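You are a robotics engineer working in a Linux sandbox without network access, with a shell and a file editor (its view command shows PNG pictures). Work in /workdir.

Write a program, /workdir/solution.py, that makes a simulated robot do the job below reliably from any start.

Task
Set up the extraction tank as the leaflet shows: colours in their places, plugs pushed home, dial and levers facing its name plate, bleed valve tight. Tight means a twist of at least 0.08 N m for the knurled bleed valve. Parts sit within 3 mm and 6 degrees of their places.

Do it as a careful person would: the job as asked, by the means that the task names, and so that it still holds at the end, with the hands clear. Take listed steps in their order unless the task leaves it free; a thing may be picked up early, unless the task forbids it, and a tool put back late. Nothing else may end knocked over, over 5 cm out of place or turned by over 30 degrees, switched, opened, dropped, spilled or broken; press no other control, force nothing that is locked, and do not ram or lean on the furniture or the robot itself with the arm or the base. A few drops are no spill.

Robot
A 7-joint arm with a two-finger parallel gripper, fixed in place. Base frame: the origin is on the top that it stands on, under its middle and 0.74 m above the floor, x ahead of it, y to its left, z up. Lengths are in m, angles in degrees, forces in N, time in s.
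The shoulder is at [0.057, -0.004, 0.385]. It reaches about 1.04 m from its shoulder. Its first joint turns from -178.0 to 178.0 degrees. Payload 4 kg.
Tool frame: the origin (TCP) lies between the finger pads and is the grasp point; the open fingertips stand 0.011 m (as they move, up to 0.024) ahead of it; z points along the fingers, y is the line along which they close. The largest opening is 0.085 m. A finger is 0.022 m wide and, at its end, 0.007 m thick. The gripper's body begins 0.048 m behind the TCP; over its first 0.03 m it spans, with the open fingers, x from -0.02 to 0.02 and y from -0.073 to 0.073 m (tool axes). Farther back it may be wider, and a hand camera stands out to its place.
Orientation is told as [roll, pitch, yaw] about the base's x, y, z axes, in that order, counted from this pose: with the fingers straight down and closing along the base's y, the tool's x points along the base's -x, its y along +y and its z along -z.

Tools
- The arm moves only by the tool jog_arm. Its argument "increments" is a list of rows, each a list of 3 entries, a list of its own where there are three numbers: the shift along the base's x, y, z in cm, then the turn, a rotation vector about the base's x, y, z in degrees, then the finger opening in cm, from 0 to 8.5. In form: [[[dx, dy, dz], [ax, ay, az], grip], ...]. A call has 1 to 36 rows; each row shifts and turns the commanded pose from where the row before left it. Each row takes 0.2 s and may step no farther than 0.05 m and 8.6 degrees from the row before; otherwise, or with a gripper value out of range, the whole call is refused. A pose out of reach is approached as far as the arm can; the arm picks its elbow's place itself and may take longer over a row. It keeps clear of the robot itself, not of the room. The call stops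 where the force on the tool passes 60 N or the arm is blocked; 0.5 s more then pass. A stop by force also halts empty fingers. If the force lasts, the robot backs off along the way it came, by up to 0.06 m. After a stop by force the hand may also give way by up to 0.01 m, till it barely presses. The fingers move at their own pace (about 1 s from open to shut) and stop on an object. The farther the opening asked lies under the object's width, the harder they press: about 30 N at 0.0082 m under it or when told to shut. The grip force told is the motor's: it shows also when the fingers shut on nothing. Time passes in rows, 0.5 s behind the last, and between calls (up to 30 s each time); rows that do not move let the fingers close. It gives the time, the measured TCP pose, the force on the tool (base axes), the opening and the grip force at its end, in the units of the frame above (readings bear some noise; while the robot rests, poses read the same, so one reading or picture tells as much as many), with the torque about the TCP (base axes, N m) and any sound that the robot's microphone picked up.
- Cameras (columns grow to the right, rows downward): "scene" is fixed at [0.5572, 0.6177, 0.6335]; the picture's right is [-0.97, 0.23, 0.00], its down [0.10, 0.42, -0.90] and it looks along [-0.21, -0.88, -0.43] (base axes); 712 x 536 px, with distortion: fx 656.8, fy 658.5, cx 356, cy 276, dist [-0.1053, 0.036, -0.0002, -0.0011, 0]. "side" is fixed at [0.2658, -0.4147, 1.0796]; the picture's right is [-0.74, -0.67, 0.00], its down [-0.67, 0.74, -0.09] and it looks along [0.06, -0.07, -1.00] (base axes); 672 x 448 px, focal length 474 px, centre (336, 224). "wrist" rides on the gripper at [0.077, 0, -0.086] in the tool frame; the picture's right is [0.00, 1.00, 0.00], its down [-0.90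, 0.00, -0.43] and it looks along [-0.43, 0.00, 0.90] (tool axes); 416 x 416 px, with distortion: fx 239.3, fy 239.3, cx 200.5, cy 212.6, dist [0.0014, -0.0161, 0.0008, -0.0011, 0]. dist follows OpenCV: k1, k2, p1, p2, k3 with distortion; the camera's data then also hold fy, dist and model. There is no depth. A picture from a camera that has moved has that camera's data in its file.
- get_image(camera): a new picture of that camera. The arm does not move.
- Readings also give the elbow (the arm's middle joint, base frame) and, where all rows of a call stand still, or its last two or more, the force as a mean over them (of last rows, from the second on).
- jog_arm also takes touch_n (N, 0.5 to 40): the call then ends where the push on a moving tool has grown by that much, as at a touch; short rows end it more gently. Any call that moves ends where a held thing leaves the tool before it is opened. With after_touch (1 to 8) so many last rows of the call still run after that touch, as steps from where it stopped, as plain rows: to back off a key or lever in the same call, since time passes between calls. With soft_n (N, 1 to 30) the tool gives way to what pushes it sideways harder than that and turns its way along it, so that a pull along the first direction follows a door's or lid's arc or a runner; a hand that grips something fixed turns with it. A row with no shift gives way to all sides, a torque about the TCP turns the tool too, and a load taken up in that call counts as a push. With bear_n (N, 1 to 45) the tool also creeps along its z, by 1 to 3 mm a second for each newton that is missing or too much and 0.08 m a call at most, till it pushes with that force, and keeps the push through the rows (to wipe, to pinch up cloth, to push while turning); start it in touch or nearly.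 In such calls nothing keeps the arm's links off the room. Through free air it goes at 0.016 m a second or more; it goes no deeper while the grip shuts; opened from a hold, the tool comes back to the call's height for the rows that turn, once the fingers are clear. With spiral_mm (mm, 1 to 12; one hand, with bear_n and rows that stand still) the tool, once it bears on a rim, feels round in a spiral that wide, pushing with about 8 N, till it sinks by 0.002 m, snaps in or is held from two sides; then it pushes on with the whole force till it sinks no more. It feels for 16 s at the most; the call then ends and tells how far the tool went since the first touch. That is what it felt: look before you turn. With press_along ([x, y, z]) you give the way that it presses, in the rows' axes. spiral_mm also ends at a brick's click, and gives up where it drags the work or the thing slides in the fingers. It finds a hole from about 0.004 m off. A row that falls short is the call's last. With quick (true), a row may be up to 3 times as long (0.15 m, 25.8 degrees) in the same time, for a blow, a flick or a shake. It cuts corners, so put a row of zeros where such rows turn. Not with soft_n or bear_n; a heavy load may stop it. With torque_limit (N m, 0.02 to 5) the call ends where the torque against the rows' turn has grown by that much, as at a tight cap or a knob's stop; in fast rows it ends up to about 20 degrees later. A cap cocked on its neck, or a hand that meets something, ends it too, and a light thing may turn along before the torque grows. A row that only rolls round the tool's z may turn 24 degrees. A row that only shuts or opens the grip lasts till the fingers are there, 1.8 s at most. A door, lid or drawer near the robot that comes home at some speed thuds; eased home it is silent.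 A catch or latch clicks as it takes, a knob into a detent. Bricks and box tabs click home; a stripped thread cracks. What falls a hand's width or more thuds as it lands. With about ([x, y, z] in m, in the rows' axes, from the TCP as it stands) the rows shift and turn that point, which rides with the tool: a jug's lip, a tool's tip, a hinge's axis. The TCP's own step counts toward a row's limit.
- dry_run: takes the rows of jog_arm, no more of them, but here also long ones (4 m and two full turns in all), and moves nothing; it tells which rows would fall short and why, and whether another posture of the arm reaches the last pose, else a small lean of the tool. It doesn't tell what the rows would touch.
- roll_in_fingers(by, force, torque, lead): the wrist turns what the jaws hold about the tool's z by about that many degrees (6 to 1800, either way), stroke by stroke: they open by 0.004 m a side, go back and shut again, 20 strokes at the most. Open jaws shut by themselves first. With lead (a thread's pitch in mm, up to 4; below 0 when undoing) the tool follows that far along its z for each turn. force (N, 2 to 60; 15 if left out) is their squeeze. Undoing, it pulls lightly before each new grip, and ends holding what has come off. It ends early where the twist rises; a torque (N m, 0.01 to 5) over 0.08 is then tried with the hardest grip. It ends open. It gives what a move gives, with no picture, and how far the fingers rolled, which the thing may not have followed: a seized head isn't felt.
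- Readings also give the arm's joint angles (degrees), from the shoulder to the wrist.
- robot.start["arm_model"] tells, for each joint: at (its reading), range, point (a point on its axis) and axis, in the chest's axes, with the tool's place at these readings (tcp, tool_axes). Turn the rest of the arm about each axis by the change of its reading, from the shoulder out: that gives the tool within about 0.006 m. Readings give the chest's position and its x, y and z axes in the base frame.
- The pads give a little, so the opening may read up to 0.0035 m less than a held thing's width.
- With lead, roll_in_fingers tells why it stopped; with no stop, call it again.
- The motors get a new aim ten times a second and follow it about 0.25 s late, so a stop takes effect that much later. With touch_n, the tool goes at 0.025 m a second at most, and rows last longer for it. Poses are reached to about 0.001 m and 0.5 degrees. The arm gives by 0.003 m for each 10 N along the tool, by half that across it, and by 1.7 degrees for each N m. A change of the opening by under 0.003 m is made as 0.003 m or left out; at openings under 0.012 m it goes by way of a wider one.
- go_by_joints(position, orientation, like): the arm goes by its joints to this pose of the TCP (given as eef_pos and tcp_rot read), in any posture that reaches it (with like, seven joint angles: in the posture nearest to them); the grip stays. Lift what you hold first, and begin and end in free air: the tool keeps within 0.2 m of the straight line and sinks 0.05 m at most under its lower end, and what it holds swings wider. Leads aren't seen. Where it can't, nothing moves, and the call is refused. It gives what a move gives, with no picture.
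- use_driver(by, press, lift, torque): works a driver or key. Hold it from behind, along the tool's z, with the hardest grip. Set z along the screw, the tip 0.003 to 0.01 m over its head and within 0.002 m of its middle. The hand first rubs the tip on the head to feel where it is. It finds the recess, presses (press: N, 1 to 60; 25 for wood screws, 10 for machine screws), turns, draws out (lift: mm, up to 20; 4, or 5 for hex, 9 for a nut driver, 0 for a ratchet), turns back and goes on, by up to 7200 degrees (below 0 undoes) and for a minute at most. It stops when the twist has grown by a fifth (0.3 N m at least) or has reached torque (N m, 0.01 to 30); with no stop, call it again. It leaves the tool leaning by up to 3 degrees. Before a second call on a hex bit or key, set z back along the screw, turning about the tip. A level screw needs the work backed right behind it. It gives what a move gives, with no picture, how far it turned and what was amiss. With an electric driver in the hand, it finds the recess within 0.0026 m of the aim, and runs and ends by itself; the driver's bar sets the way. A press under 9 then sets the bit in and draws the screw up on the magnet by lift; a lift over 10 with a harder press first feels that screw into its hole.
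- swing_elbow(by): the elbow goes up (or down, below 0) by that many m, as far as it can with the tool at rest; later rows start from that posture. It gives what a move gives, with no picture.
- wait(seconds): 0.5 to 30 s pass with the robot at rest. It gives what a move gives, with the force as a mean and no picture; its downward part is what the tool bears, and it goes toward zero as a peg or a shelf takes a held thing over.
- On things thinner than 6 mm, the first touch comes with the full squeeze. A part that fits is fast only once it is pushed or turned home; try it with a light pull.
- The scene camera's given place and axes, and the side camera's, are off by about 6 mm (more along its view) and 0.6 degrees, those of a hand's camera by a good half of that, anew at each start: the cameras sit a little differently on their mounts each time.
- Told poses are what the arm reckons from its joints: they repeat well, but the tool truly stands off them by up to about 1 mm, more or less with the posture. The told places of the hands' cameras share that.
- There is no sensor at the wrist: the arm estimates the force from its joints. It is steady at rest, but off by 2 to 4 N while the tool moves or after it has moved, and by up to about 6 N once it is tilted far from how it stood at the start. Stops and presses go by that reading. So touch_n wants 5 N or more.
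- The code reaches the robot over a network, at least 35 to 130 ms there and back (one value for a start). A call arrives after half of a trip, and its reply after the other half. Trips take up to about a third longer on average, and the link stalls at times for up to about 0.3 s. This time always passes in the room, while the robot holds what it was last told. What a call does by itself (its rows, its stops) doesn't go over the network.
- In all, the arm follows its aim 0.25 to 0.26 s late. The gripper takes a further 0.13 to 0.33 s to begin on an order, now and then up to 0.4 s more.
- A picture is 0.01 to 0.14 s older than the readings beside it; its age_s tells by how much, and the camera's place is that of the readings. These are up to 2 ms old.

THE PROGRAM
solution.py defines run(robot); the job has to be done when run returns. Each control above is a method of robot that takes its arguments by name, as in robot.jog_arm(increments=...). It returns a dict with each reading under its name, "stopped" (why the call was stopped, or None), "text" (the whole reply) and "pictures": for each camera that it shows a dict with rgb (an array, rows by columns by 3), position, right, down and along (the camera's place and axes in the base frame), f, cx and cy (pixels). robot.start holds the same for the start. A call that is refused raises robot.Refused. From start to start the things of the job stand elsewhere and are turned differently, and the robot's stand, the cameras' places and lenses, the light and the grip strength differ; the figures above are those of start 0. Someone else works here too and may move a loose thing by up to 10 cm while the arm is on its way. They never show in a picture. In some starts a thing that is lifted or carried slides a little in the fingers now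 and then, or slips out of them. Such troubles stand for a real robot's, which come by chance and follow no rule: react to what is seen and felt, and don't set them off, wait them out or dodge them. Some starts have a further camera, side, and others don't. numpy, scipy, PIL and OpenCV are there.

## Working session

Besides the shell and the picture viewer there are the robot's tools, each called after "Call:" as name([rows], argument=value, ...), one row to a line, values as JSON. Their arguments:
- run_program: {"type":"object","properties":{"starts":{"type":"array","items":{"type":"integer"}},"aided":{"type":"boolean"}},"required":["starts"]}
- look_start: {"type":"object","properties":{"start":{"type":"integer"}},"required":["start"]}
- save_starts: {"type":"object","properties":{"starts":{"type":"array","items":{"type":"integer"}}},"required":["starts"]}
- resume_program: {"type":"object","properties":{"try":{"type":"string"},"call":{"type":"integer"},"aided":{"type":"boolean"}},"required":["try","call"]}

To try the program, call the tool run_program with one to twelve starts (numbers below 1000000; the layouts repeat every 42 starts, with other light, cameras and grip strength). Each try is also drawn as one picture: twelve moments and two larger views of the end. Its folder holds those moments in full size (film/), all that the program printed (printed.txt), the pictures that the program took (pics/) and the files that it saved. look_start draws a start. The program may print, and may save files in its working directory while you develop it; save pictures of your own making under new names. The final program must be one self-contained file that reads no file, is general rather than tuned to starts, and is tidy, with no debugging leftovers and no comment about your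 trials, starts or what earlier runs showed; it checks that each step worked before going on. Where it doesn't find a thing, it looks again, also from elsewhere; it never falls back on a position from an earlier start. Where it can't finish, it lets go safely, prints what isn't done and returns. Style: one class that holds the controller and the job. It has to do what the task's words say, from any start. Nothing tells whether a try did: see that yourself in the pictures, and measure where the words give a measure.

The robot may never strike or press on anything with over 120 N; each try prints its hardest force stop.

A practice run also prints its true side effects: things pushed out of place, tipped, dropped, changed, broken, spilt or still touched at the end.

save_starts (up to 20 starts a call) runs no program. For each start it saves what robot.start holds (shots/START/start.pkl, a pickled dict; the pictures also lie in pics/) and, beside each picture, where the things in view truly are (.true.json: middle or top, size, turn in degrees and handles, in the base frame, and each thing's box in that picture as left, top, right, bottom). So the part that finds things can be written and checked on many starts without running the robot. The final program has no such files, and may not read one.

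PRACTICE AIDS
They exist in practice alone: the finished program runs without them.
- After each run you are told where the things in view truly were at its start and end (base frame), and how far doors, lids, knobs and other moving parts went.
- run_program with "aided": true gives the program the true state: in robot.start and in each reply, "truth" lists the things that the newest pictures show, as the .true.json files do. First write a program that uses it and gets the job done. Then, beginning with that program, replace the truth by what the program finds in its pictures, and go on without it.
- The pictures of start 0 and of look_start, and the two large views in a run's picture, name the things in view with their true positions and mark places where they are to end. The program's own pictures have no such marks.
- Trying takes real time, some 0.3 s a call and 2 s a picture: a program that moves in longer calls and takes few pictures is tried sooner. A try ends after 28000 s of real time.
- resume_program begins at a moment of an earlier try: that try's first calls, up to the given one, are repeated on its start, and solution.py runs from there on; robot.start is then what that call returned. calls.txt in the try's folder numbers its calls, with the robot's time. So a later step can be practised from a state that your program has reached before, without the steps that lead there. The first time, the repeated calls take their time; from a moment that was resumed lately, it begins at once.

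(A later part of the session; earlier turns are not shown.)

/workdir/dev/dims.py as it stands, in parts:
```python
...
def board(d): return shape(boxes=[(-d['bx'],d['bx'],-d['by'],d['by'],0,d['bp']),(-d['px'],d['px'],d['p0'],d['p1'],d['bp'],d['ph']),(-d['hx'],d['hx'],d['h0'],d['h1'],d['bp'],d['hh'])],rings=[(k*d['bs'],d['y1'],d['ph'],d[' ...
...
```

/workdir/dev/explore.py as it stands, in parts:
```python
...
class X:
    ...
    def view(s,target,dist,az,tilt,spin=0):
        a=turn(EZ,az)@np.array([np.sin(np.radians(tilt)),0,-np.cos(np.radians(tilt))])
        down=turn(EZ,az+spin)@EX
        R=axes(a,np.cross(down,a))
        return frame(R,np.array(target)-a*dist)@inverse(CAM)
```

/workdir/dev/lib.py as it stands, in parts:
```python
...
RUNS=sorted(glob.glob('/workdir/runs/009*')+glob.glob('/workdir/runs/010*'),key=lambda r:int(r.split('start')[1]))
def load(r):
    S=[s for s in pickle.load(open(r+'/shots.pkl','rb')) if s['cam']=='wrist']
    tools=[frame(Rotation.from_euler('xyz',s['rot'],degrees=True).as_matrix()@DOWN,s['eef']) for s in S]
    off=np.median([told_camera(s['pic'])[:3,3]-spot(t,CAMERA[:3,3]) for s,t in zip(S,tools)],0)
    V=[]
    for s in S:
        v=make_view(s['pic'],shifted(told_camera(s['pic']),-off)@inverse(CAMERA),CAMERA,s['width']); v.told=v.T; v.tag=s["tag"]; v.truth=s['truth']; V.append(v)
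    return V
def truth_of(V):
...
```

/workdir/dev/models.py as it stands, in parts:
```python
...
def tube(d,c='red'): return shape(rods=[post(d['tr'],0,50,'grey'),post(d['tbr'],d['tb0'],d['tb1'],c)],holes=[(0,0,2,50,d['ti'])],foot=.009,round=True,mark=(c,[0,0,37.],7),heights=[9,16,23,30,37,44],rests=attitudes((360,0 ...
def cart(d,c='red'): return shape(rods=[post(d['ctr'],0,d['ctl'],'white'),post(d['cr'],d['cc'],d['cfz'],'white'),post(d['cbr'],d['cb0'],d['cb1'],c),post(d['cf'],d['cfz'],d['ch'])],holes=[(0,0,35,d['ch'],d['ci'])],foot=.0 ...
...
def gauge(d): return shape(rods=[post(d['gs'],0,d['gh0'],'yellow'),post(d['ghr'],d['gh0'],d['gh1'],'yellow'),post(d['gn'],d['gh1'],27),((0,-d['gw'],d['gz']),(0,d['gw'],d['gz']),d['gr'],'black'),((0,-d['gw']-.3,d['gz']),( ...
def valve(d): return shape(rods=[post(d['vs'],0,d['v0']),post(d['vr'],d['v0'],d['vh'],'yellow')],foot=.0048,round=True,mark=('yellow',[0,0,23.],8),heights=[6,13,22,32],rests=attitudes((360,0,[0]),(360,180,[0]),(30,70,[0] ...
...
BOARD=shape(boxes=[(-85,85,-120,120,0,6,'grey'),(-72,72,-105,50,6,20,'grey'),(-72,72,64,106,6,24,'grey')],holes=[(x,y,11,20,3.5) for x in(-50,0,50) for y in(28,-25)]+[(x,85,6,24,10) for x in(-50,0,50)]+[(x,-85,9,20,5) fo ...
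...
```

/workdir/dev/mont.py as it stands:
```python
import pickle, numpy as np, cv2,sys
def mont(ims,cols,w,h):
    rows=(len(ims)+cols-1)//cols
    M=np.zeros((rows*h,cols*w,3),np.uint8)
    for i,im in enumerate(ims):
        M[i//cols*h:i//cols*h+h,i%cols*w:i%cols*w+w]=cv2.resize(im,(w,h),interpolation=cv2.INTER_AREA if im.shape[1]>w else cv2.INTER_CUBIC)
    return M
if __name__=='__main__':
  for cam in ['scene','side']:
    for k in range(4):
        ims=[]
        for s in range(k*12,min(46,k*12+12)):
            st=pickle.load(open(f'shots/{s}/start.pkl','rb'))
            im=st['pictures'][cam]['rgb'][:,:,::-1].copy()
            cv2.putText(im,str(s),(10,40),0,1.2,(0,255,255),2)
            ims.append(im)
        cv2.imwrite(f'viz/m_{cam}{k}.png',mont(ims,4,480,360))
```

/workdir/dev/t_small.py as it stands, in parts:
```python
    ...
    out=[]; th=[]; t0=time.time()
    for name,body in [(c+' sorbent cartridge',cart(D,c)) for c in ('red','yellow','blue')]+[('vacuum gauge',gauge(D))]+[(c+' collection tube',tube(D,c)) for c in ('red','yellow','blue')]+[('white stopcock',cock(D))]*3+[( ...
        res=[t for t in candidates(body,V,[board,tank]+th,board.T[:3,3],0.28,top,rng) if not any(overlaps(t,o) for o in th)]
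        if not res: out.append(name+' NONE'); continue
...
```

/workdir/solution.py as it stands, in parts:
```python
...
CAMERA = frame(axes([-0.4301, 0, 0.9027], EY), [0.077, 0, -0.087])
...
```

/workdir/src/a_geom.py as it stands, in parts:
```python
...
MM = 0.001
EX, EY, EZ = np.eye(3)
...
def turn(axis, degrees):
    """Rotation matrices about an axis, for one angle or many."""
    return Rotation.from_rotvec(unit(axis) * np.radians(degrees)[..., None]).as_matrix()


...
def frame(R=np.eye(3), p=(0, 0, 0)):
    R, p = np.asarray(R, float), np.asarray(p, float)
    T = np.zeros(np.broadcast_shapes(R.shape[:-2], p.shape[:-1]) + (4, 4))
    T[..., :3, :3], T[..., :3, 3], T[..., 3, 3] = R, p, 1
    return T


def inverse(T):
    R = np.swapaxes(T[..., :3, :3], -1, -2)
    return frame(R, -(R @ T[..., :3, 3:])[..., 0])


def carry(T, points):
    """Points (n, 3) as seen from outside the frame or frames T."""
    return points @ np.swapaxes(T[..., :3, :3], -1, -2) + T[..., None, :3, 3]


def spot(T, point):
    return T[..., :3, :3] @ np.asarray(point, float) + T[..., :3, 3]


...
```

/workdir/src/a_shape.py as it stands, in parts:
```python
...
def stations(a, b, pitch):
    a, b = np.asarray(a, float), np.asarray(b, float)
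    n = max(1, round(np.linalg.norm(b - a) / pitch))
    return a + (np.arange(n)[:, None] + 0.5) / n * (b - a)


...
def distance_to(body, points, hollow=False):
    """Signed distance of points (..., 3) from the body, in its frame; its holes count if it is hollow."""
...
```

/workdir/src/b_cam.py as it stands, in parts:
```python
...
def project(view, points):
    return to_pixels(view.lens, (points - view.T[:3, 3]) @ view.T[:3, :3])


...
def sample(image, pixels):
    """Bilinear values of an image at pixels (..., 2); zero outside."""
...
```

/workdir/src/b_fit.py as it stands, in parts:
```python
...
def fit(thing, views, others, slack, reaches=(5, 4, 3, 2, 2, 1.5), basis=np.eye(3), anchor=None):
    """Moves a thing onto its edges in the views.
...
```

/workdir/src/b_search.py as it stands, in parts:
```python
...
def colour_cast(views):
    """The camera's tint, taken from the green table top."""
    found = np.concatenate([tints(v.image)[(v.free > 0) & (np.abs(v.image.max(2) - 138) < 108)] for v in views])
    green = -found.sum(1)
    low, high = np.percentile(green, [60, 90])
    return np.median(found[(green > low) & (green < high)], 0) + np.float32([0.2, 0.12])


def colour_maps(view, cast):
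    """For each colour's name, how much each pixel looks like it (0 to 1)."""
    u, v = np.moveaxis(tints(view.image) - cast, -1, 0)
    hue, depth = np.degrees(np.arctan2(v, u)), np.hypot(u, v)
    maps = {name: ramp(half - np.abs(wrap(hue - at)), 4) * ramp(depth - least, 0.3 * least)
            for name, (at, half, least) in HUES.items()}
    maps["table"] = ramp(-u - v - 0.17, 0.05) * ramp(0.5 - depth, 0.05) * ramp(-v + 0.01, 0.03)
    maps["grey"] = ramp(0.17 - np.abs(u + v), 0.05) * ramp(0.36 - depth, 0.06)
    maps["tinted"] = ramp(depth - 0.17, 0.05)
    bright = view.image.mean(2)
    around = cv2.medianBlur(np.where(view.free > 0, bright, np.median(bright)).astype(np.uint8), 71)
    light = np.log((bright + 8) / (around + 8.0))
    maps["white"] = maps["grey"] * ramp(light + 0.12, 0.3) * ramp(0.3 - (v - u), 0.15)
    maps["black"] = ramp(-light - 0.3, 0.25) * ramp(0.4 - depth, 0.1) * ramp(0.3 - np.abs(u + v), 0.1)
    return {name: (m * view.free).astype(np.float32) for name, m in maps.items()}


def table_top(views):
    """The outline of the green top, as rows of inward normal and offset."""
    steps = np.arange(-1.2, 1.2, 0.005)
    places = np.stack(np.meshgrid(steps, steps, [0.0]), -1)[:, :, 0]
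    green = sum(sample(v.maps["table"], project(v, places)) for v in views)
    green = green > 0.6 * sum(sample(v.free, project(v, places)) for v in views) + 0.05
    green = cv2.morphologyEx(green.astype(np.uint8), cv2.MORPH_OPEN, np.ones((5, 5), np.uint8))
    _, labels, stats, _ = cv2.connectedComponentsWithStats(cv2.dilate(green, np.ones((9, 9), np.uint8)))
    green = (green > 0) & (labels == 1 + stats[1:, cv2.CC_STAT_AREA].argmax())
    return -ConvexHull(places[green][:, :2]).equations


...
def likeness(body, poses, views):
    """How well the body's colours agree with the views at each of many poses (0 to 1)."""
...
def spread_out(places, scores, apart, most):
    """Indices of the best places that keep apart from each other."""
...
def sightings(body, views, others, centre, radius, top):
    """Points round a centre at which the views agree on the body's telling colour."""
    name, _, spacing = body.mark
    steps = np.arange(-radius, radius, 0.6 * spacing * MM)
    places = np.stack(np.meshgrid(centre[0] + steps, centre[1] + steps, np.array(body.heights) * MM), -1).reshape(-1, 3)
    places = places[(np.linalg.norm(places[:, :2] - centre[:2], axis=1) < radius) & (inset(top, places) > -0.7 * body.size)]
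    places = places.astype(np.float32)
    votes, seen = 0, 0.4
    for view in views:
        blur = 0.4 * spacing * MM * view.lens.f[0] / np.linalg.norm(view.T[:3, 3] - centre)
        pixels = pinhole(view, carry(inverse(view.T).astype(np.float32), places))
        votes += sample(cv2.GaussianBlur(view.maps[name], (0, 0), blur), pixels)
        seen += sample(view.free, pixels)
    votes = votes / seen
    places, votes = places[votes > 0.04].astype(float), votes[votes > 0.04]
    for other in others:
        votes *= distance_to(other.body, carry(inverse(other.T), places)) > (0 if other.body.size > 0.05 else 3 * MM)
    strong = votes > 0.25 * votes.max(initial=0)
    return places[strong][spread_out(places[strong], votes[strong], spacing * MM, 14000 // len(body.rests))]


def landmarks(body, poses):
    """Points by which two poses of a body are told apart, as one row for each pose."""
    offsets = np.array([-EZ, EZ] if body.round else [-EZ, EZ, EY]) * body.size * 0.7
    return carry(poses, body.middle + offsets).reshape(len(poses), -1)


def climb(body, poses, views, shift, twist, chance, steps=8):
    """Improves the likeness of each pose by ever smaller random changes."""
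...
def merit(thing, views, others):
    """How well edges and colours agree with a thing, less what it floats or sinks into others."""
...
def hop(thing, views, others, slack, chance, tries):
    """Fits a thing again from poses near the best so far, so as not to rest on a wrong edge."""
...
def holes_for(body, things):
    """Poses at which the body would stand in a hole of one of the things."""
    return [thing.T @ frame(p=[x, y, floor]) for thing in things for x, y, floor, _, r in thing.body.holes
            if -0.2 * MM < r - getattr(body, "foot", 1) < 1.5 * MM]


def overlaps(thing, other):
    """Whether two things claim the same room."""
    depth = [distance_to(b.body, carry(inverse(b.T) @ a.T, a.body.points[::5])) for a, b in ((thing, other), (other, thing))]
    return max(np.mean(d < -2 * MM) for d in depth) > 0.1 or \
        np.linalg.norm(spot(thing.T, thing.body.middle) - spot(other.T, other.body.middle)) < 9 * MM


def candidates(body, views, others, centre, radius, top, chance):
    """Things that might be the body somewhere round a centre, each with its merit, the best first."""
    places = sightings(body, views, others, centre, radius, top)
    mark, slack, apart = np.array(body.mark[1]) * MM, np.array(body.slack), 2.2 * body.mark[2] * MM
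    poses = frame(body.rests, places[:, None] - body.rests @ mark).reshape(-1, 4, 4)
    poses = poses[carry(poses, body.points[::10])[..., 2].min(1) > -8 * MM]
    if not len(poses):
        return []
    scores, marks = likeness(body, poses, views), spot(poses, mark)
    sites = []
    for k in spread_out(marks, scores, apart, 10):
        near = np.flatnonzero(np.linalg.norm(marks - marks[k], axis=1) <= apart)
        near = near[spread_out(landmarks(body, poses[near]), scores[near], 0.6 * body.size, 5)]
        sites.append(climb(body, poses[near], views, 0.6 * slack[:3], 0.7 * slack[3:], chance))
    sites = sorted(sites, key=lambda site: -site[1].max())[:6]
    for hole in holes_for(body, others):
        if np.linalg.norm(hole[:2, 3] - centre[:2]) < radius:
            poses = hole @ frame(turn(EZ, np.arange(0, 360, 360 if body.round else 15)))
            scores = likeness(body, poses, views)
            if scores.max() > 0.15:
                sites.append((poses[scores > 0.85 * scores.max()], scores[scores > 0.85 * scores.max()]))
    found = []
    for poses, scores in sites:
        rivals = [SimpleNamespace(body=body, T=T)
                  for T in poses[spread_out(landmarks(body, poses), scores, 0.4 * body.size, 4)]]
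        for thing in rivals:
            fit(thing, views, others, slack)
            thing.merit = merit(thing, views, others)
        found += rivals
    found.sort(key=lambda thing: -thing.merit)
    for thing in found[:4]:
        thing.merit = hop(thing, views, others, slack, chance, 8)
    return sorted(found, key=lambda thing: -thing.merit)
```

View /workdir/viz/a.png

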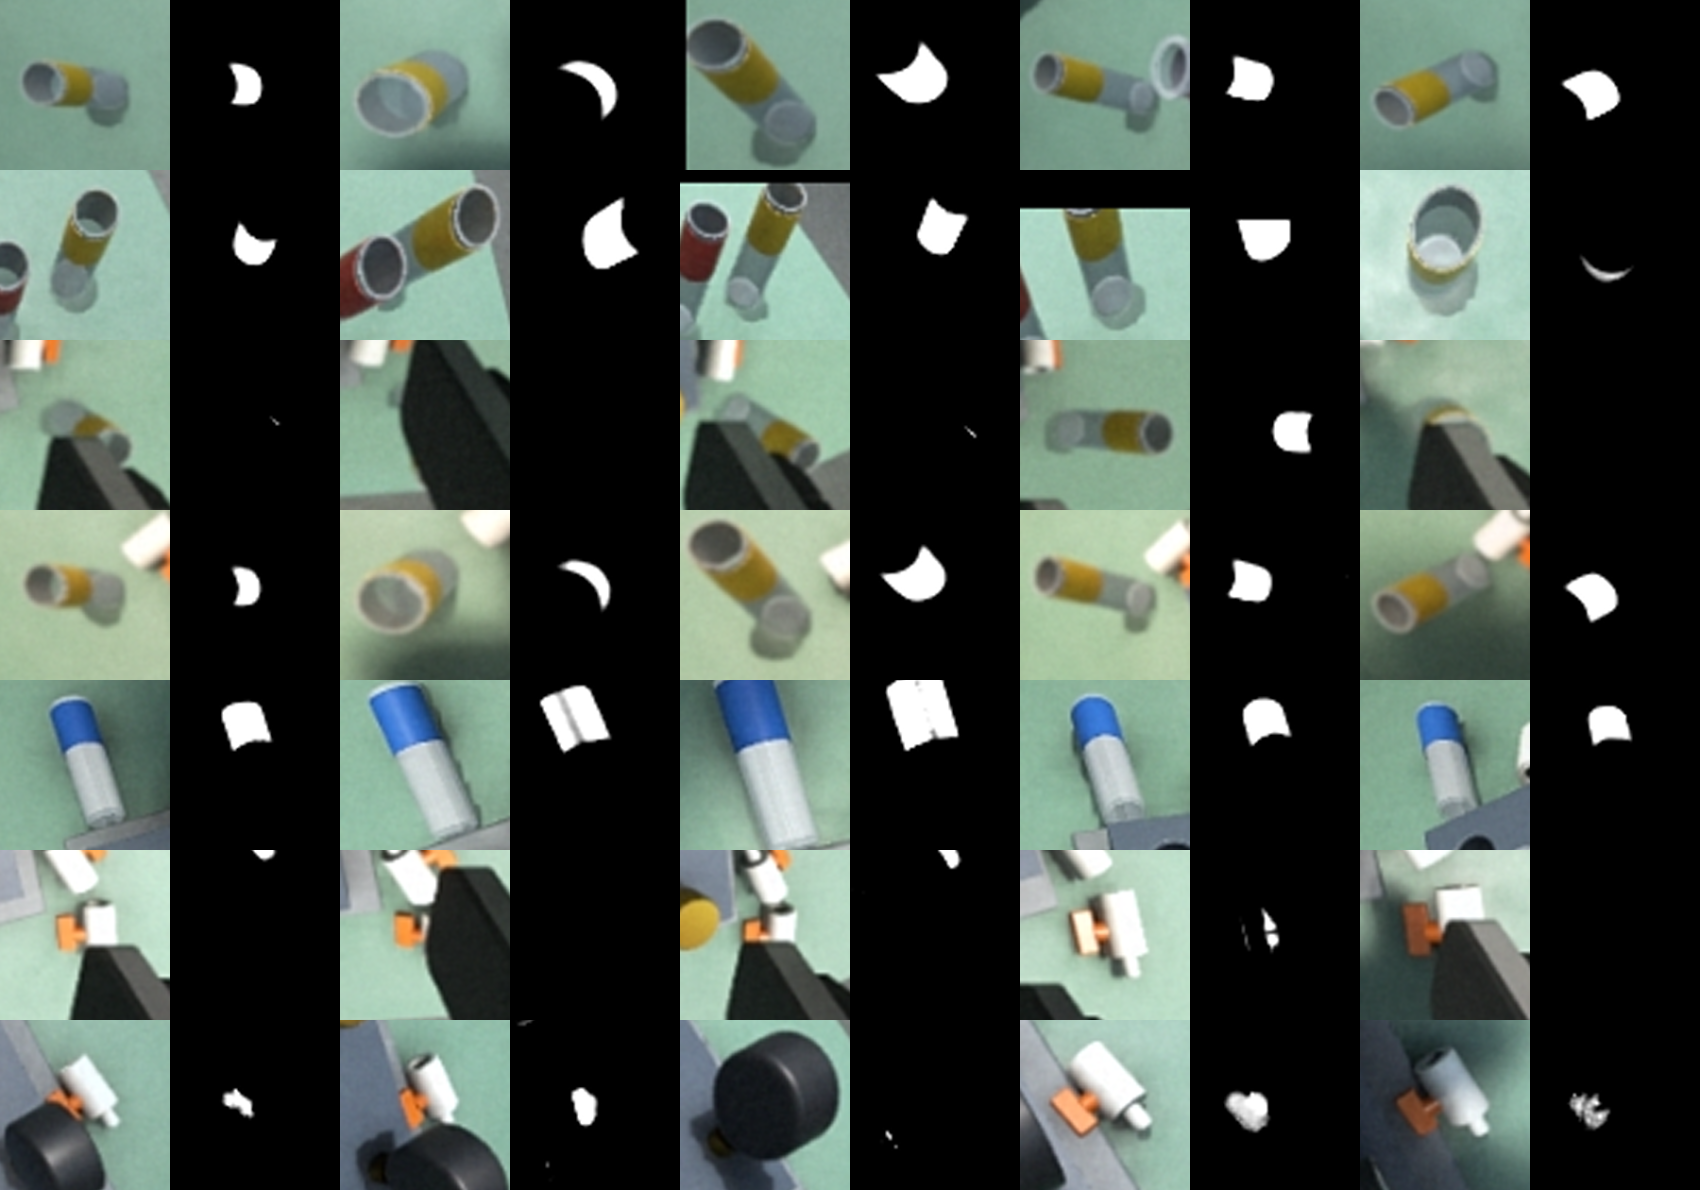

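```bash
cd /workdir; cat > /tmp/t.py <<'E'
exec(open('/workdir/dev/lib.py').read()); exec(open('/workdir/dev/models.py').read())
ST={**pickle.load(open('dev/store0.pkl','rb')),**pickle.load(open('dev/store1.pkl','rb'))}
rng=np.random.default_rng(0)
for k,name,col in ((1,'yellow collection tube','yellow'),(10,'yellow collection tube','yellow'),(8,'blue collection tube','blue')):
    A=load(RUNS[k]); TR=truth_of(A); cast=colour_cast(A[:3]); delta,bT,P=ST[RUNS[k]]
    for v in A[:8]: v.T=v.tool@CAMERA@delta; v.maps=colour_maps(v,cast)
    top=table_top(A[:3]); V=A[3:8]; body=tube(D,col)
    oth=[SimpleNamespace(body=BOARD,T=bT),SimpleNamespace(body=cart(D),T=P[col+' sorbent cartridge'])]
    print(TR[name]['centre'],TR[col+' sorbent cartridge']['centre'],spot(P[name],body.middle))
    S=sightings(body,V,oth,bT[:3,3],0.28,top); print(len(S),np.sort(np.linalg.norm(S-TR[name]['centre'],axis=1))[:3])
    t=SimpleNamespace(body=body,T=frame(p=np.array(TR[name]['centre'])-body.middle)); fit(t,V,oth,body.slack); print('true',merit(t,V,oth),likeness(body,t.T[None],V))
    for t in candidates(body,V,oth,bT[:3,3],0.28,top,rng)[:6]: print('  ',spot(t.T,body.middle),t.T[:3,2],round(t.merit,2),likeness(body,t.T[None],V))
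E
python3 /tmp/t.py
```

```text
[0.214, 0.207, 0.025] [0.37, 0.327, 0.047] [0.3732 0.4666 0.0185]
124 [0.0046 0.0056 0.0057]
true 0.9829284134703005 [0.6838]
   [0.3751 0.472  0.0172] [ 0.9692  0.1605 -0.187 ] 0.65 [0.6025]
   [0.2937 0.4398 0.0321] [-0.9763  0.0544  0.2093] 0.65 [0.6772]
   [0.2945 0.4389 0.0321] [-0.988   0.1148  0.1036] 0.64 [0.6813]
   [0.3842 0.4619 0.0172] [ 0.2471  0.8963 -0.3681] 0.62 [0.6864]
   [0.3786 0.4847 0.0155] [ 0.5362 -0.8435  0.0329] 0.6 [0.6126]
   [0.3774 0.4652 0.0166] [ 0.6325  0.6996 -0.3324] 0.6 [0.667]
[0.27, 0.157, 0.025] [0.42, 0.277, 0.047] [0.3407 0.3919 0.0309]
76 [0.0033 0.0062 0.0076]
true 0.8741945809119341 [0.5835]
   [0.3397 0.3918 0.0315] [-0.9858  0.0411  0.1631] 0.65 [0.674]
   [0.3405 0.3914 0.0307] [-0.9959  0.0526  0.0741] 0.65 [0.7078]
   [0.3399 0.3915 0.0301] [-0.9963  0.0803  0.031 ] 0.64 [0.6888]
   [0.3406 0.3899 0.0307] [-0.9899 -0.067   0.1252] 0.62 [0.6934]
   [0.3353 0.3773 0.0311] [-0.6531  0.7451  0.1348] 0.58 [0.6819]
   [0.3363 0.3774 0.028 ] [-0.7404  0.6721  0.0119] 0.58 [0.6877]
[0.384, -0.228, 0.009] [0.238, -0.087, 0.01] [ 0.2195 -0.1043  0.0107]
52 [0.012  0.0124 0.0124]
true 0.05507181654833965 [0.2311]
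   [ 0.2362 -0.0873  0.0113] [-0.6483 -0.7573  0.0789] 1.2 [0.7686]
   [ 0.2362 -0.0874  0.0113] [-0.6469 -0.7584  0.0795] 1.2 [0.771]
   [ 0.2362 -0.0868  0.0108] [-0.665  -0.7452  0.0487] 1.2 [0.7854]
   [ 0.2361 -0.0876  0.0114] [-0.6432 -0.7601  0.0928] 1.19 [0.768]
   [ 0.2366 -0.0879  0.012 ] [-0.6188 -0.7787  0.1035] 1.15 [0.7722]
   [ 0.2354 -0.0882  0.0112] [-0.6401 -0.762   0.0983] 1.11 [0.7279]
```

```bash
cd /workdir; python3 - <<'E'
s=open('src/b_search.py').read()
a=s.index('def overlaps(')
s=s[:a]+'''def overlaps(thing, other):
    """Whether two small parts claim the same room."""
    core = np.concatenate([stations(a, b, 3 * MM) for a, b, _ in thing.body.rods])
    return np.mean(distance_to(other.body, carry(inverse(other.T) @ thing.T, core)) < -2 * MM) > 0.25


def without(view, things):
    """The view with the small parts among the things blanked out."""
    free = view.free.copy()
    for thing in things:
        if thing.body.size < 0.05:
            pixels = np.clip(project(view, carry(thing.T, thing.body.points)), -999, 999)
            cv2.fillConvexPoly(free, cv2.convexHull(pixels.round().astype(np.int32)), 0)
    return SimpleNamespace(**{**vars(view), "free": cv2.erode(free, np.ones((3, 3), np.uint8))})


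def candidates(body, views, others, centre, radius, top, chance):
    """Things that might be the body somewhere round a centre, each with its merit, the best first."""
    rest = [without(view, others) for view in views]
    places = sightings(body, rest, others, centre, radius, top)
    mark, slack, apart = np.array(body.mark[1]) * MM, np.array(body.slack), 2.2 * body.mark[2] * MM
    poses = frame(body.rests, places[:, None] - body.rests @ mark).reshape(-1, 4, 4)
    poses = poses[carry(poses, body.points[::10])[..., 2].min(1) > -8 * MM]
    sites = []
    if len(poses):
        scores, marks = likeness(body, poses, rest), spot(poses, mark)
        for k in spread_out(marks, scores, apart, 10):
            near = np.flatnonzero(np.linalg.norm(marks - marks[k], axis=1) <= apart)
            near = near[spread_out(landmarks(body, poses[near]), scores[near], 0.6 * body.size, 5)]
            sites.append(climb(body, poses[near], rest, 0.6 * slack[:3], 0.7 * slack[3:], chance))
    for hole in holes_for(body, others):
        poses = hole @ frame(turn(EZ, np.arange(0, 360, 360 if body.round else 15)))
        scores = likeness(body, poses, rest)
        if np.linalg.norm(hole[:2, 3] - centre[:2]) < radius and scores.max() > 0.1:
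            sites.append((poses[scores > 0.85 * scores.max()], scores[scores > 0.85 * scores.max()]))
    found, best = [], max([scores.max() for _, scores in sites], default=0)
    for poses, scores in sites:
        for T in poses[spread_out(landmarks(body, poses), scores, 0.4 * body.size, 4 if scores.max() > 0.6 * best else 1)]:
            found.append(SimpleNamespace(body=body, T=T))
            fit(found[-1], views, others, slack, (5, 3, 2, 2))
            found[-1].merit = merit(found[-1], views, others)
    found.sort(key=lambda thing: -thing.merit)
    for thing in found[:3]:
        thing.merit = hop(thing, views, others, slack, chance, 6)
    small = [other for other in others if other.body.size < 0.05 and body.size < 0.05]
    return sorted([t for t in found if not any(overlaps(t, other) for other in small)], key=lambda t: -t.merit)
'''
s=s.replace("cv2.GaussianBlur(view.maps[name], (0, 0), blur)","cv2.GaussianBlur(view.maps[name] * view.free, (0, 0), blur)")
s=s.replace("> (0 if other.body.size > 0.05 else 3 * MM)","> 0")
s=s.replace("(m * view.free).astype(np.float32)","m.astype(np.float32)")
s=s.replace('green = sum(sample(v.maps["table"], project','green = sum(sample(v.maps["table"] * v.free, project')
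open('src/b_search.py','w').write(s)
s=open('dev/t_small.py').read()
s=s.replace("[('vacuum gauge',gauge(D))]+","[('vacuum gauge',gauge(D)),('knurled bleed valve',valve(D))]+").replace("*3+[('knurled bleed valve',valve(D))]","*3")
s=s.replace("res=[t for t in candidates(body,V,[board,tank]+th,board.T[:3,3],0.28,top,rng) if not any(overlaps(t,o) for o in th)]","res=candidates(body,V,[board,tank]+th,board.T[:3,3],0.28,top,rng)")
open('dev/t_small.py','w').write(s)
E
export OMP_NUM_THREADS=1 OPENBLAS_NUM_THREADS=1; python3 dev/t_small.py 0 & python3 dev/t_small.py 1; wait
```

```text
_start0 rsorb 1.14 ysorb 1.00 bsorb 1.07 vgaug 0.88 kblee 1.05 rcoll 1.11 ycoll 1.09 bcoll 1.14 wstop 1.19 wstop 1.17 wstop 1.10 25s
_start7 rsorb 1.06 ysorb 0.97 bsorb 1.01 vgaug 0.77 kblee 1.14 rcoll 1.09 ycoll 1.08 bcoll 1.09 wstop 1.21 wstop 1.15 wstop 1.02 ERR8 TILT177 24s
start12 rsorb 1.03 ysorb 1.03 bsorb 1.01 vgaug 0.92 kblee 1.07 rcoll 1.16 ycoll 1.11 bcoll 1.05 wstop 1.10 wstop 1.09 wstop 0.78 24s
start22 rsorb 0.97 ysorb 0.88 bsorb 1.05 vgaug 0.76 kblee 1.02 rcoll 1.01 ycoll 1.07 bcoll 1.00 wstop 1.10 wstop 1.01 wstop 0.91 24s
start24 rsorb 1.12 ysorb 1.14 bsorb 1.14 vgaug 0.83 kblee 1.11 rcoll 1.10 ycoll 0.98 bcoll 1.00 wstop 1.18 wstop 1.15 wstop 1.13 24s
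start30 rsorb 0.85 ysorb 0.93 bsorb 0.82 vgaug 0.37 ERR289 TILT52 kblee 0.98 rcoll 0.88 ycoll 0.91 bcoll 0.88 wstop 1.05 wstop 0.88 wstop 0.86 24s
_start2 rsorb 1.00 ysorb 1.06 bsorb 0.88 vgaug 0.79 kblee 1.09 rcoll 0.95 ycoll 1.00 bcoll 1.00 wstop 1.14 wstop 1.10 wstop 1.03 24s
_start9 rsorb 0.99 ysorb 1.00 bsorb 1.01 vgaug 0.84 kblee 1.13 rcoll 1.01 ycoll 0.98 bcoll 1.00 wstop 1.07 wstop 1.05 wstop 0.96 26s
start16 rsorb 1.11 ysorb 1.08 bsorb 1.08 vgaug 0.82 kblee 1.10 rcoll 1.14 ycoll 1.09 bcoll 1.03 wstop 1.15 wstop 1.10 wstop 1.00 26s
start23 rsorb 1.08 ysorb 1.00 bsorb 1.07 vgaug 0.85 kblee 1.14 rcoll 1.07 ycoll 1.11 bcoll 1.12 wstop 1.12 wstop 1.11 wstop 1.01 25s
start29 rsorb 1.07 ysorb 0.98 bsorb 1.09 vgaug 0.89 kblee 1.10 rcoll 1.06 ycoll 0.87 TILT9 bcoll 1.00 wstop 1.13 wstop 1.02 wstop 1.00 23s
start33 rsorb 1.11 ysorb 0.93 bsorb 0.76 vgaug 0.76 kblee 1.01 rcoll 1.15 ycoll 0.97 bcoll 1.00 wstop 1.08 wstop 0.98 wstop 0.94 23s
```

```bash
cd /workdir; ls; wc -l src/*.py dev/*.py; cat src/a_geom.py src/a_shape.py
```

```text
dev
pics
runs
shots
solution.py
src
start0
viz
  105 src/a_geom.py
  159 src/a_shape.py
   49 src/b_cam.py
   99 src/b_fit.py
  203 src/b_search.py
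  125 src/c_kin.py
   17 src/c_parts.py
  153 src/d_motion.py
   41 dev/base.py
   57 dev/collect.py
   67 dev/dims.py
   19 dev/dims2.py
   20 dev/dims3.py
   57 dev/explore.py
   23 dev/leaf.py
   46 dev/lib.py
   27 dev/models.py
   17 dev/mont.py
   14 dev/show.py
   15 dev/survey.py
   13 dev/t_big.py
   18 dev/t_scene.py
   22 dev/t_small.py
    9 dev/truth.py
 1375 total
"""Sets up the extraction tank as its leaflet shows.

Every part is found in the hand camera's pictures by fitting a model of it, is moved with a
grasp that is checked for reach and room, and is looked at again after each move.
Lengths are in metres and angles in degrees, except in the tables of shapes (millimetres).
"""
from functools import lru_cache
from types import SimpleNamespace

import cv2
import numpy as np
from scipy.spatial import ConvexHull
from scipy.spatial.transform import Rotation

MM = 0.001
EX, EY, EZ = np.eye(3)
DOWN = np.diag([-1.0, 1.0, -1.0])


# ---------------------------------------------------------------- frames

def unit(v):
    v = np.asarray(v, float)
    return v / np.maximum(np.linalg.norm(v, axis=-1, keepdims=True), 1e-12)


def turn(axis, degrees):
    """Rotation matrices about an axis, for one angle or many."""
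    return Rotation.from_rotvec(unit(axis) * np.radians(degrees)[..., None]).as_matrix()


def rotvec(R):
    return Rotation.from_matrix(R).as_rotvec(degrees=True)


def frame(R=np.eye(3), p=(0, 0, 0)):
    R, p = np.asarray(R, float), np.asarray(p, float)
    T = np.zeros(np.broadcast_shapes(R.shape[:-2], p.shape[:-1]) + (4, 4))
    T[..., :3, :3], T[..., :3, 3], T[..., 3, 3] = R, p, 1
    return T


def inverse(T):
    R = np.swapaxes(T[..., :3, :3], -1, -2)
    return frame(R, -(R @ T[..., :3, 3:])[..., 0])


def carry(T, points):
    """Points (n, 3) as seen from outside the frame or frames T."""
    return points @ np.swapaxes(T[..., :3, :3], -1, -2) + T[..., None, :3, 3]


def spot(T, point):
    return T[..., :3, :3] @ np.asarray(point, float) + T[..., :3, 3]


def shifted(T, by):
    return frame(T[..., :3, :3], T[..., :3, 3] + by)


def axes(z, x):
    """Rotation whose z is the given one and whose x is as near as can be to the given one."""
    z = unit(z)
    y = unit(np.cross(z, x))
    return np.stack([np.cross(y, z), y, np.broadcast_to(z, y.shape)], -1)


def between(a, b):
    """Angle between two directions."""
    return np.degrees(np.arccos(np.clip(np.sum(unit(a) * unit(b), -1), -1, 1)))


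def heading(v):
    return np.degrees(np.arctan2(v[..., 1], v[..., 0]))


def wrap(angle):
    return (angle + 180) % 360 - 180


def swing(a, b):
    """Rotation vector of the shortest turn from direction a to direction b."""
    return unit(np.cross(a, b)) * between(a, b)[..., None]


def from_rotvec(v):
    return Rotation.from_rotvec(v, degrees=True).as_matrix()


def gap(A, B):
    """Distance and angle between two frames."""
    return (np.linalg.norm(A[:3, 3] - B[:3, 3]),
            np.linalg.norm(rotvec(A[:3, :3] @ B[:3, :3].T)))


def lean_and_yaw(R):
    """A tool orientation as a lean from straight down (rotation vector) and a yaw."""
    lean = swing(-EZ, R[..., :, 2])
    upright = from_rotvec(-lean) @ R
    return lean, heading(-upright[..., :, 0])


def tool_rotation(lean, yaw):
    return from_rotvec(lean) @ turn(EZ, yaw) @ DOWN


# ---------------------------------------------------------------- shapes (mm)

def box_lines(b):
    x0, x1, y0, y1, z0, z1 = b
    ring = [(x0, y0), (x1, y0), (x1, y1), (x0, y1)]
    lines = [((*ring[k], z), (*ring[k - 1], z)) for z in (z1, z0) for k in range(4)]
    return lines + [((*c, z0), (*c, z1)) for c in ring]


def across(axis):
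    a = unit(np.cross(axis, EX if abs(axis[0]) < 0.9 else EY))
    return a, np.cross(axis, a)


def stations(a, b, pitch):
    a, b = np.asarray(a, float), np.asarray(b, float)
    n = max(1, round(np.linalg.norm(b - a) / pitch))
    return a + (np.arange(n)[:, None] + 0.5) / n * (b - a)


def post(r, z0, z1, colour=None, x=0, y=0):
    return (x, y, z0), (x, y, z1), r, colour


def rim_lines(x, y, z):
    return box_lines((-x, x, -y, y, z, z))[:4]


def skin_of(boxes, rods, pitch):
    """Patches of the coloured surfaces: rows of place, outward normal times area, and colour."""
    patches = []
    for *box, colour in boxes:
        low, high = np.reshape(box, (3, 2)).T
        for k in range(3):
            i, j = (k + 1) % 3, (k + 2) % 3
            us, vs = (stations([low[m]], [high[m]], pitch)[:, 0] for m in (i, j))
            area = (high - low)[i] * (high - low)[j] / len(us) / len(vs)
            patches += [(np.roll([level, u, v], k), sign * area * np.eye(3)[k], colour)
                        for level, sign in ((low[k], -1), (high[k], 1)) for u in us for v in vs]
    for a, b, r, colour in rods:
        axis, centres = unit(np.subtract(b, a)), stations(a, b, pitch)
        angles = stations([0], [2 * np.pi], min(pitch / r, 1.0))
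        outward = np.cos(angles) * across(axis)[0] + np.sin(angles) * across(axis)[1]
        area = 2 * np.pi * r * np.linalg.norm(np.subtract(b, a)) / len(centres) / len(angles)
        patches += [(c + r * n, area * n, colour) for c in centres for n in outward]
        patches += [(end + 0.7 * r * n, sign * np.pi * r * r / len(angles) * axis, colour)
                    for end, sign in ((a, -1), (b, 1)) for n in outward]
    return patches


def shape(boxes=(), rods=(), holes=(), lines=(), glass=(), patches=(), pitch=1.5, **facts):
    """A body made of coloured boxes and rods, with holes (x, y, floor, top, radius), lines and patches."""
    body = SimpleNamespace(
        boxes=np.array([b[:6] for b in boxes], float).reshape(-1, 3, 2) * MM,
        glass=np.array(glass, float).reshape(-1, 3, 2) * MM,
        holes=np.array(holes, float).reshape(-1, 5) * MM,
        rods=[(np.array(a) * MM, np.array(b) * MM, r * MM) for a, b, r, _ in rods], pitch=pitch * MM, **facts)
    rings = [(np.array([x, y, top]), EZ, r) for x, y, _, top, r in holes]
    rings += [(np.array(end), unit(np.subtract(b, a)), r) for a, b, r, _ in rods for end in (a, b)]
    points, tangents = [], []
    for a, b in list(lines) + [line for box in boxes for line in box_lines(box[:6])]:
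        points.append(stations(a, b, pitch))
        tangents.append(np.tile(unit(np.subtract(b, a)), (len(points[-1]), 1)))
    for centre, axis, r in rings:
        angle = stations([0], [2 * np.pi], min(pitch, 2.0) / r)
        a, b = across(axis)
        points.append(centre + r * (np.cos(angle) * a + np.sin(angle) * b))
        tangents.append(np.cos(angle) * b - np.sin(angle) * a)
    body.points, body.tangents = np.concatenate(points) * MM, np.concatenate(tangents)
    body.middle = (body.points.min(0) + body.points.max(0)) / 2
    body.size = np.linalg.norm(body.points - body.middle, axis=1).max()
    skin = [p for p in skin_of(boxes, rods, max(6, body.size / MM / 5))
            if p[2] and distance_to(body, (p[0] + 0.2 * unit(p[1])) * MM) > 0] + list(patches)
    body.paint = SimpleNamespace(points=np.array([p[0] for p in skin]) * MM, normals=np.array([p[1] for p in skin]),
                                 colours=np.array([p[2] for p in skin]))
    return body


def blocked(body, points, eye, skin=0.3 * MM):
    """Which points the body hides from the eye (all in the body's frame)."""
    d = eye - points
    d = np.where(np.abs(d) < 1e-9, 1e-9, d)
    hit = np.zeros(len(points), bool)
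    for box in body.boxes:
        t0, t1 = (box[:, 0] + skin - points) / d, (box[:, 1] - skin - points) / d
        hit |= np.maximum(np.minimum(t0, t1).max(1), 0) < np.minimum(np.maximum(t0, t1).min(1), 1)
    for a, b, r in body.rods:
        axis, length = unit(b - a), np.linalg.norm(b - a)
        h, dh = (points - a) @ axis, d @ axis + 1e-12
        o, e = points - a - h[:, None] * axis, d - dh[:, None] * axis
        A, B = np.sum(e * e, 1) + 1e-12, np.sum(o * e, 1)
        disc = B * B - A * (np.sum(o * o, 1) - (r - skin) ** 2)
        root = np.sqrt(np.maximum(disc, 0))
        t0, t1 = (skin - h) / dh, (length - skin - h) / dh
        enter = np.maximum(np.maximum((-B - root) / A, np.minimum(t0, t1)), 0)
        hit |= (disc > 0) & (enter < np.minimum(np.minimum((root - B) / A, np.maximum(t0, t1)), 1))
    return hit


def outline(body, eye):
    """Points and tangents of all edges of the body, with the flanks of its rods as seen from the eye."""
    points, tangents = [body.points], [body.tangents]
    for a, b, r in body.rods:
        axis = unit(b - a)
        out = eye - a - ((eye - a) @ axis) * axis
        c = min(r / (np.linalg.norm(out) + 1e-9), 1)
        line = stations(a, b, min(body.pitch, 1.5 * MM))
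        for sign in (-1, 1):
            points.append(line + r * (c * unit(out) + sign * np.sqrt(1 - c * c) * np.cross(axis, unit(out))))
            tangents.append(np.tile(axis, (len(line), 1)))
    return np.concatenate(points), np.concatenate(tangents)


def distance_to(body, points, hollow=False):
    """Signed distance of points (..., 3) from the body, in its frame; its holes count if it is hollow."""
    best = np.full(points.shape[:-1], 1.0)
    for box in [*body.boxes, *body.glass]:
        q = np.abs(points - box.mean(1)) - (box[:, 1] - box[:, 0]) / 2
        best = np.minimum(best, np.linalg.norm(np.maximum(q, 0), axis=-1) + np.minimum(q.max(-1), 0))
    for a, b, r in body.rods:
        axis, o = unit(b - a), points - (a + b) / 2
        h = o @ axis
        dr = np.sqrt(np.maximum(np.sum(o * o, -1) - h * h, 0)) - r
        dh = np.abs(h) - np.linalg.norm(b - a) / 2
        best = np.minimum(best, np.hypot(np.maximum(dr, 0), np.maximum(dh, 0)) + np.minimum(np.maximum(dr, dh), 0))
    for x, y, floor, _, r in body.holes if hollow else ():
        best = np.maximum(best, np.minimum(r - np.hypot(points[..., 0] - x, points[..., 1] - y), points[..., 2] - floor))
    return best


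def finger_reach(width):
    """How far the fingertips stand ahead of the TCP at an opening."""
    return np.sqrt(0.0575 ** 2 - (width / 2 - 0.0055) ** 2) - 0.033


def hand_blocks(width):
    """The hand at an opening, as eight-cornered blocks in the tool's frame."""
    w, tip = width / MM / 2, finger_reach(width) / MM
    knee = (min(w + 50, 73), -64 - 0.5 * max(w - 15, 0))
    side_views = [
        (11, [(w, tip), (w + 7, tip), (w + 7.5, tip - 7), (w, tip - 7)]),
        (11.5, [(w, tip - 7), (w + 11.5, tip - 9), (w + 13, tip - 35), (w, tip - 35)]),
        (14, [(w + 1, tip - 37), (w + 15, tip - 35), (w + 32, tip - 47), (w + 2, tip - 52)]),
        (8, [(w + 18, tip - 52), (w + 32, tip - 47), knee, (knee[0] - 18, knee[1])]),
        (19.5, [(w + 1, tip - 42), (w + 14, tip - 42), (21, -78), (6, -78)]),
        (15, [(30, -76), knee, (knee[0] - 5, knee[1] - 20), (30, -96)])]
    blocks = [[(x, s * y, z) for x in (-half, half) for y, z in quad]
              for half, quad in side_views for s in (-1, 1)]
    profiles = [
        (23, [(-15, -48), (15, -48), (15, -75), (-15, -75)]),
        (38, [(-20, -72), (20, -72), (38, -100), (-38, -100)]),
        (19, [(-55, -79), (-28, -79), (-28, -126), (-55, -126)]),
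        (23, [(62, -97), (89, -82), (102, -106), (74, -124)]),
        (12, [(36, -116), (66, -102), (74, -118), (36, -134)]),
        (46, [(36, -124), (80, -124), (80, -178), (36, -178)])]
    blocks += [[(x, y, z) for y in (-half, half) for x, z in quad] for half, quad in profiles]
    return np.array(blocks) * MM
```

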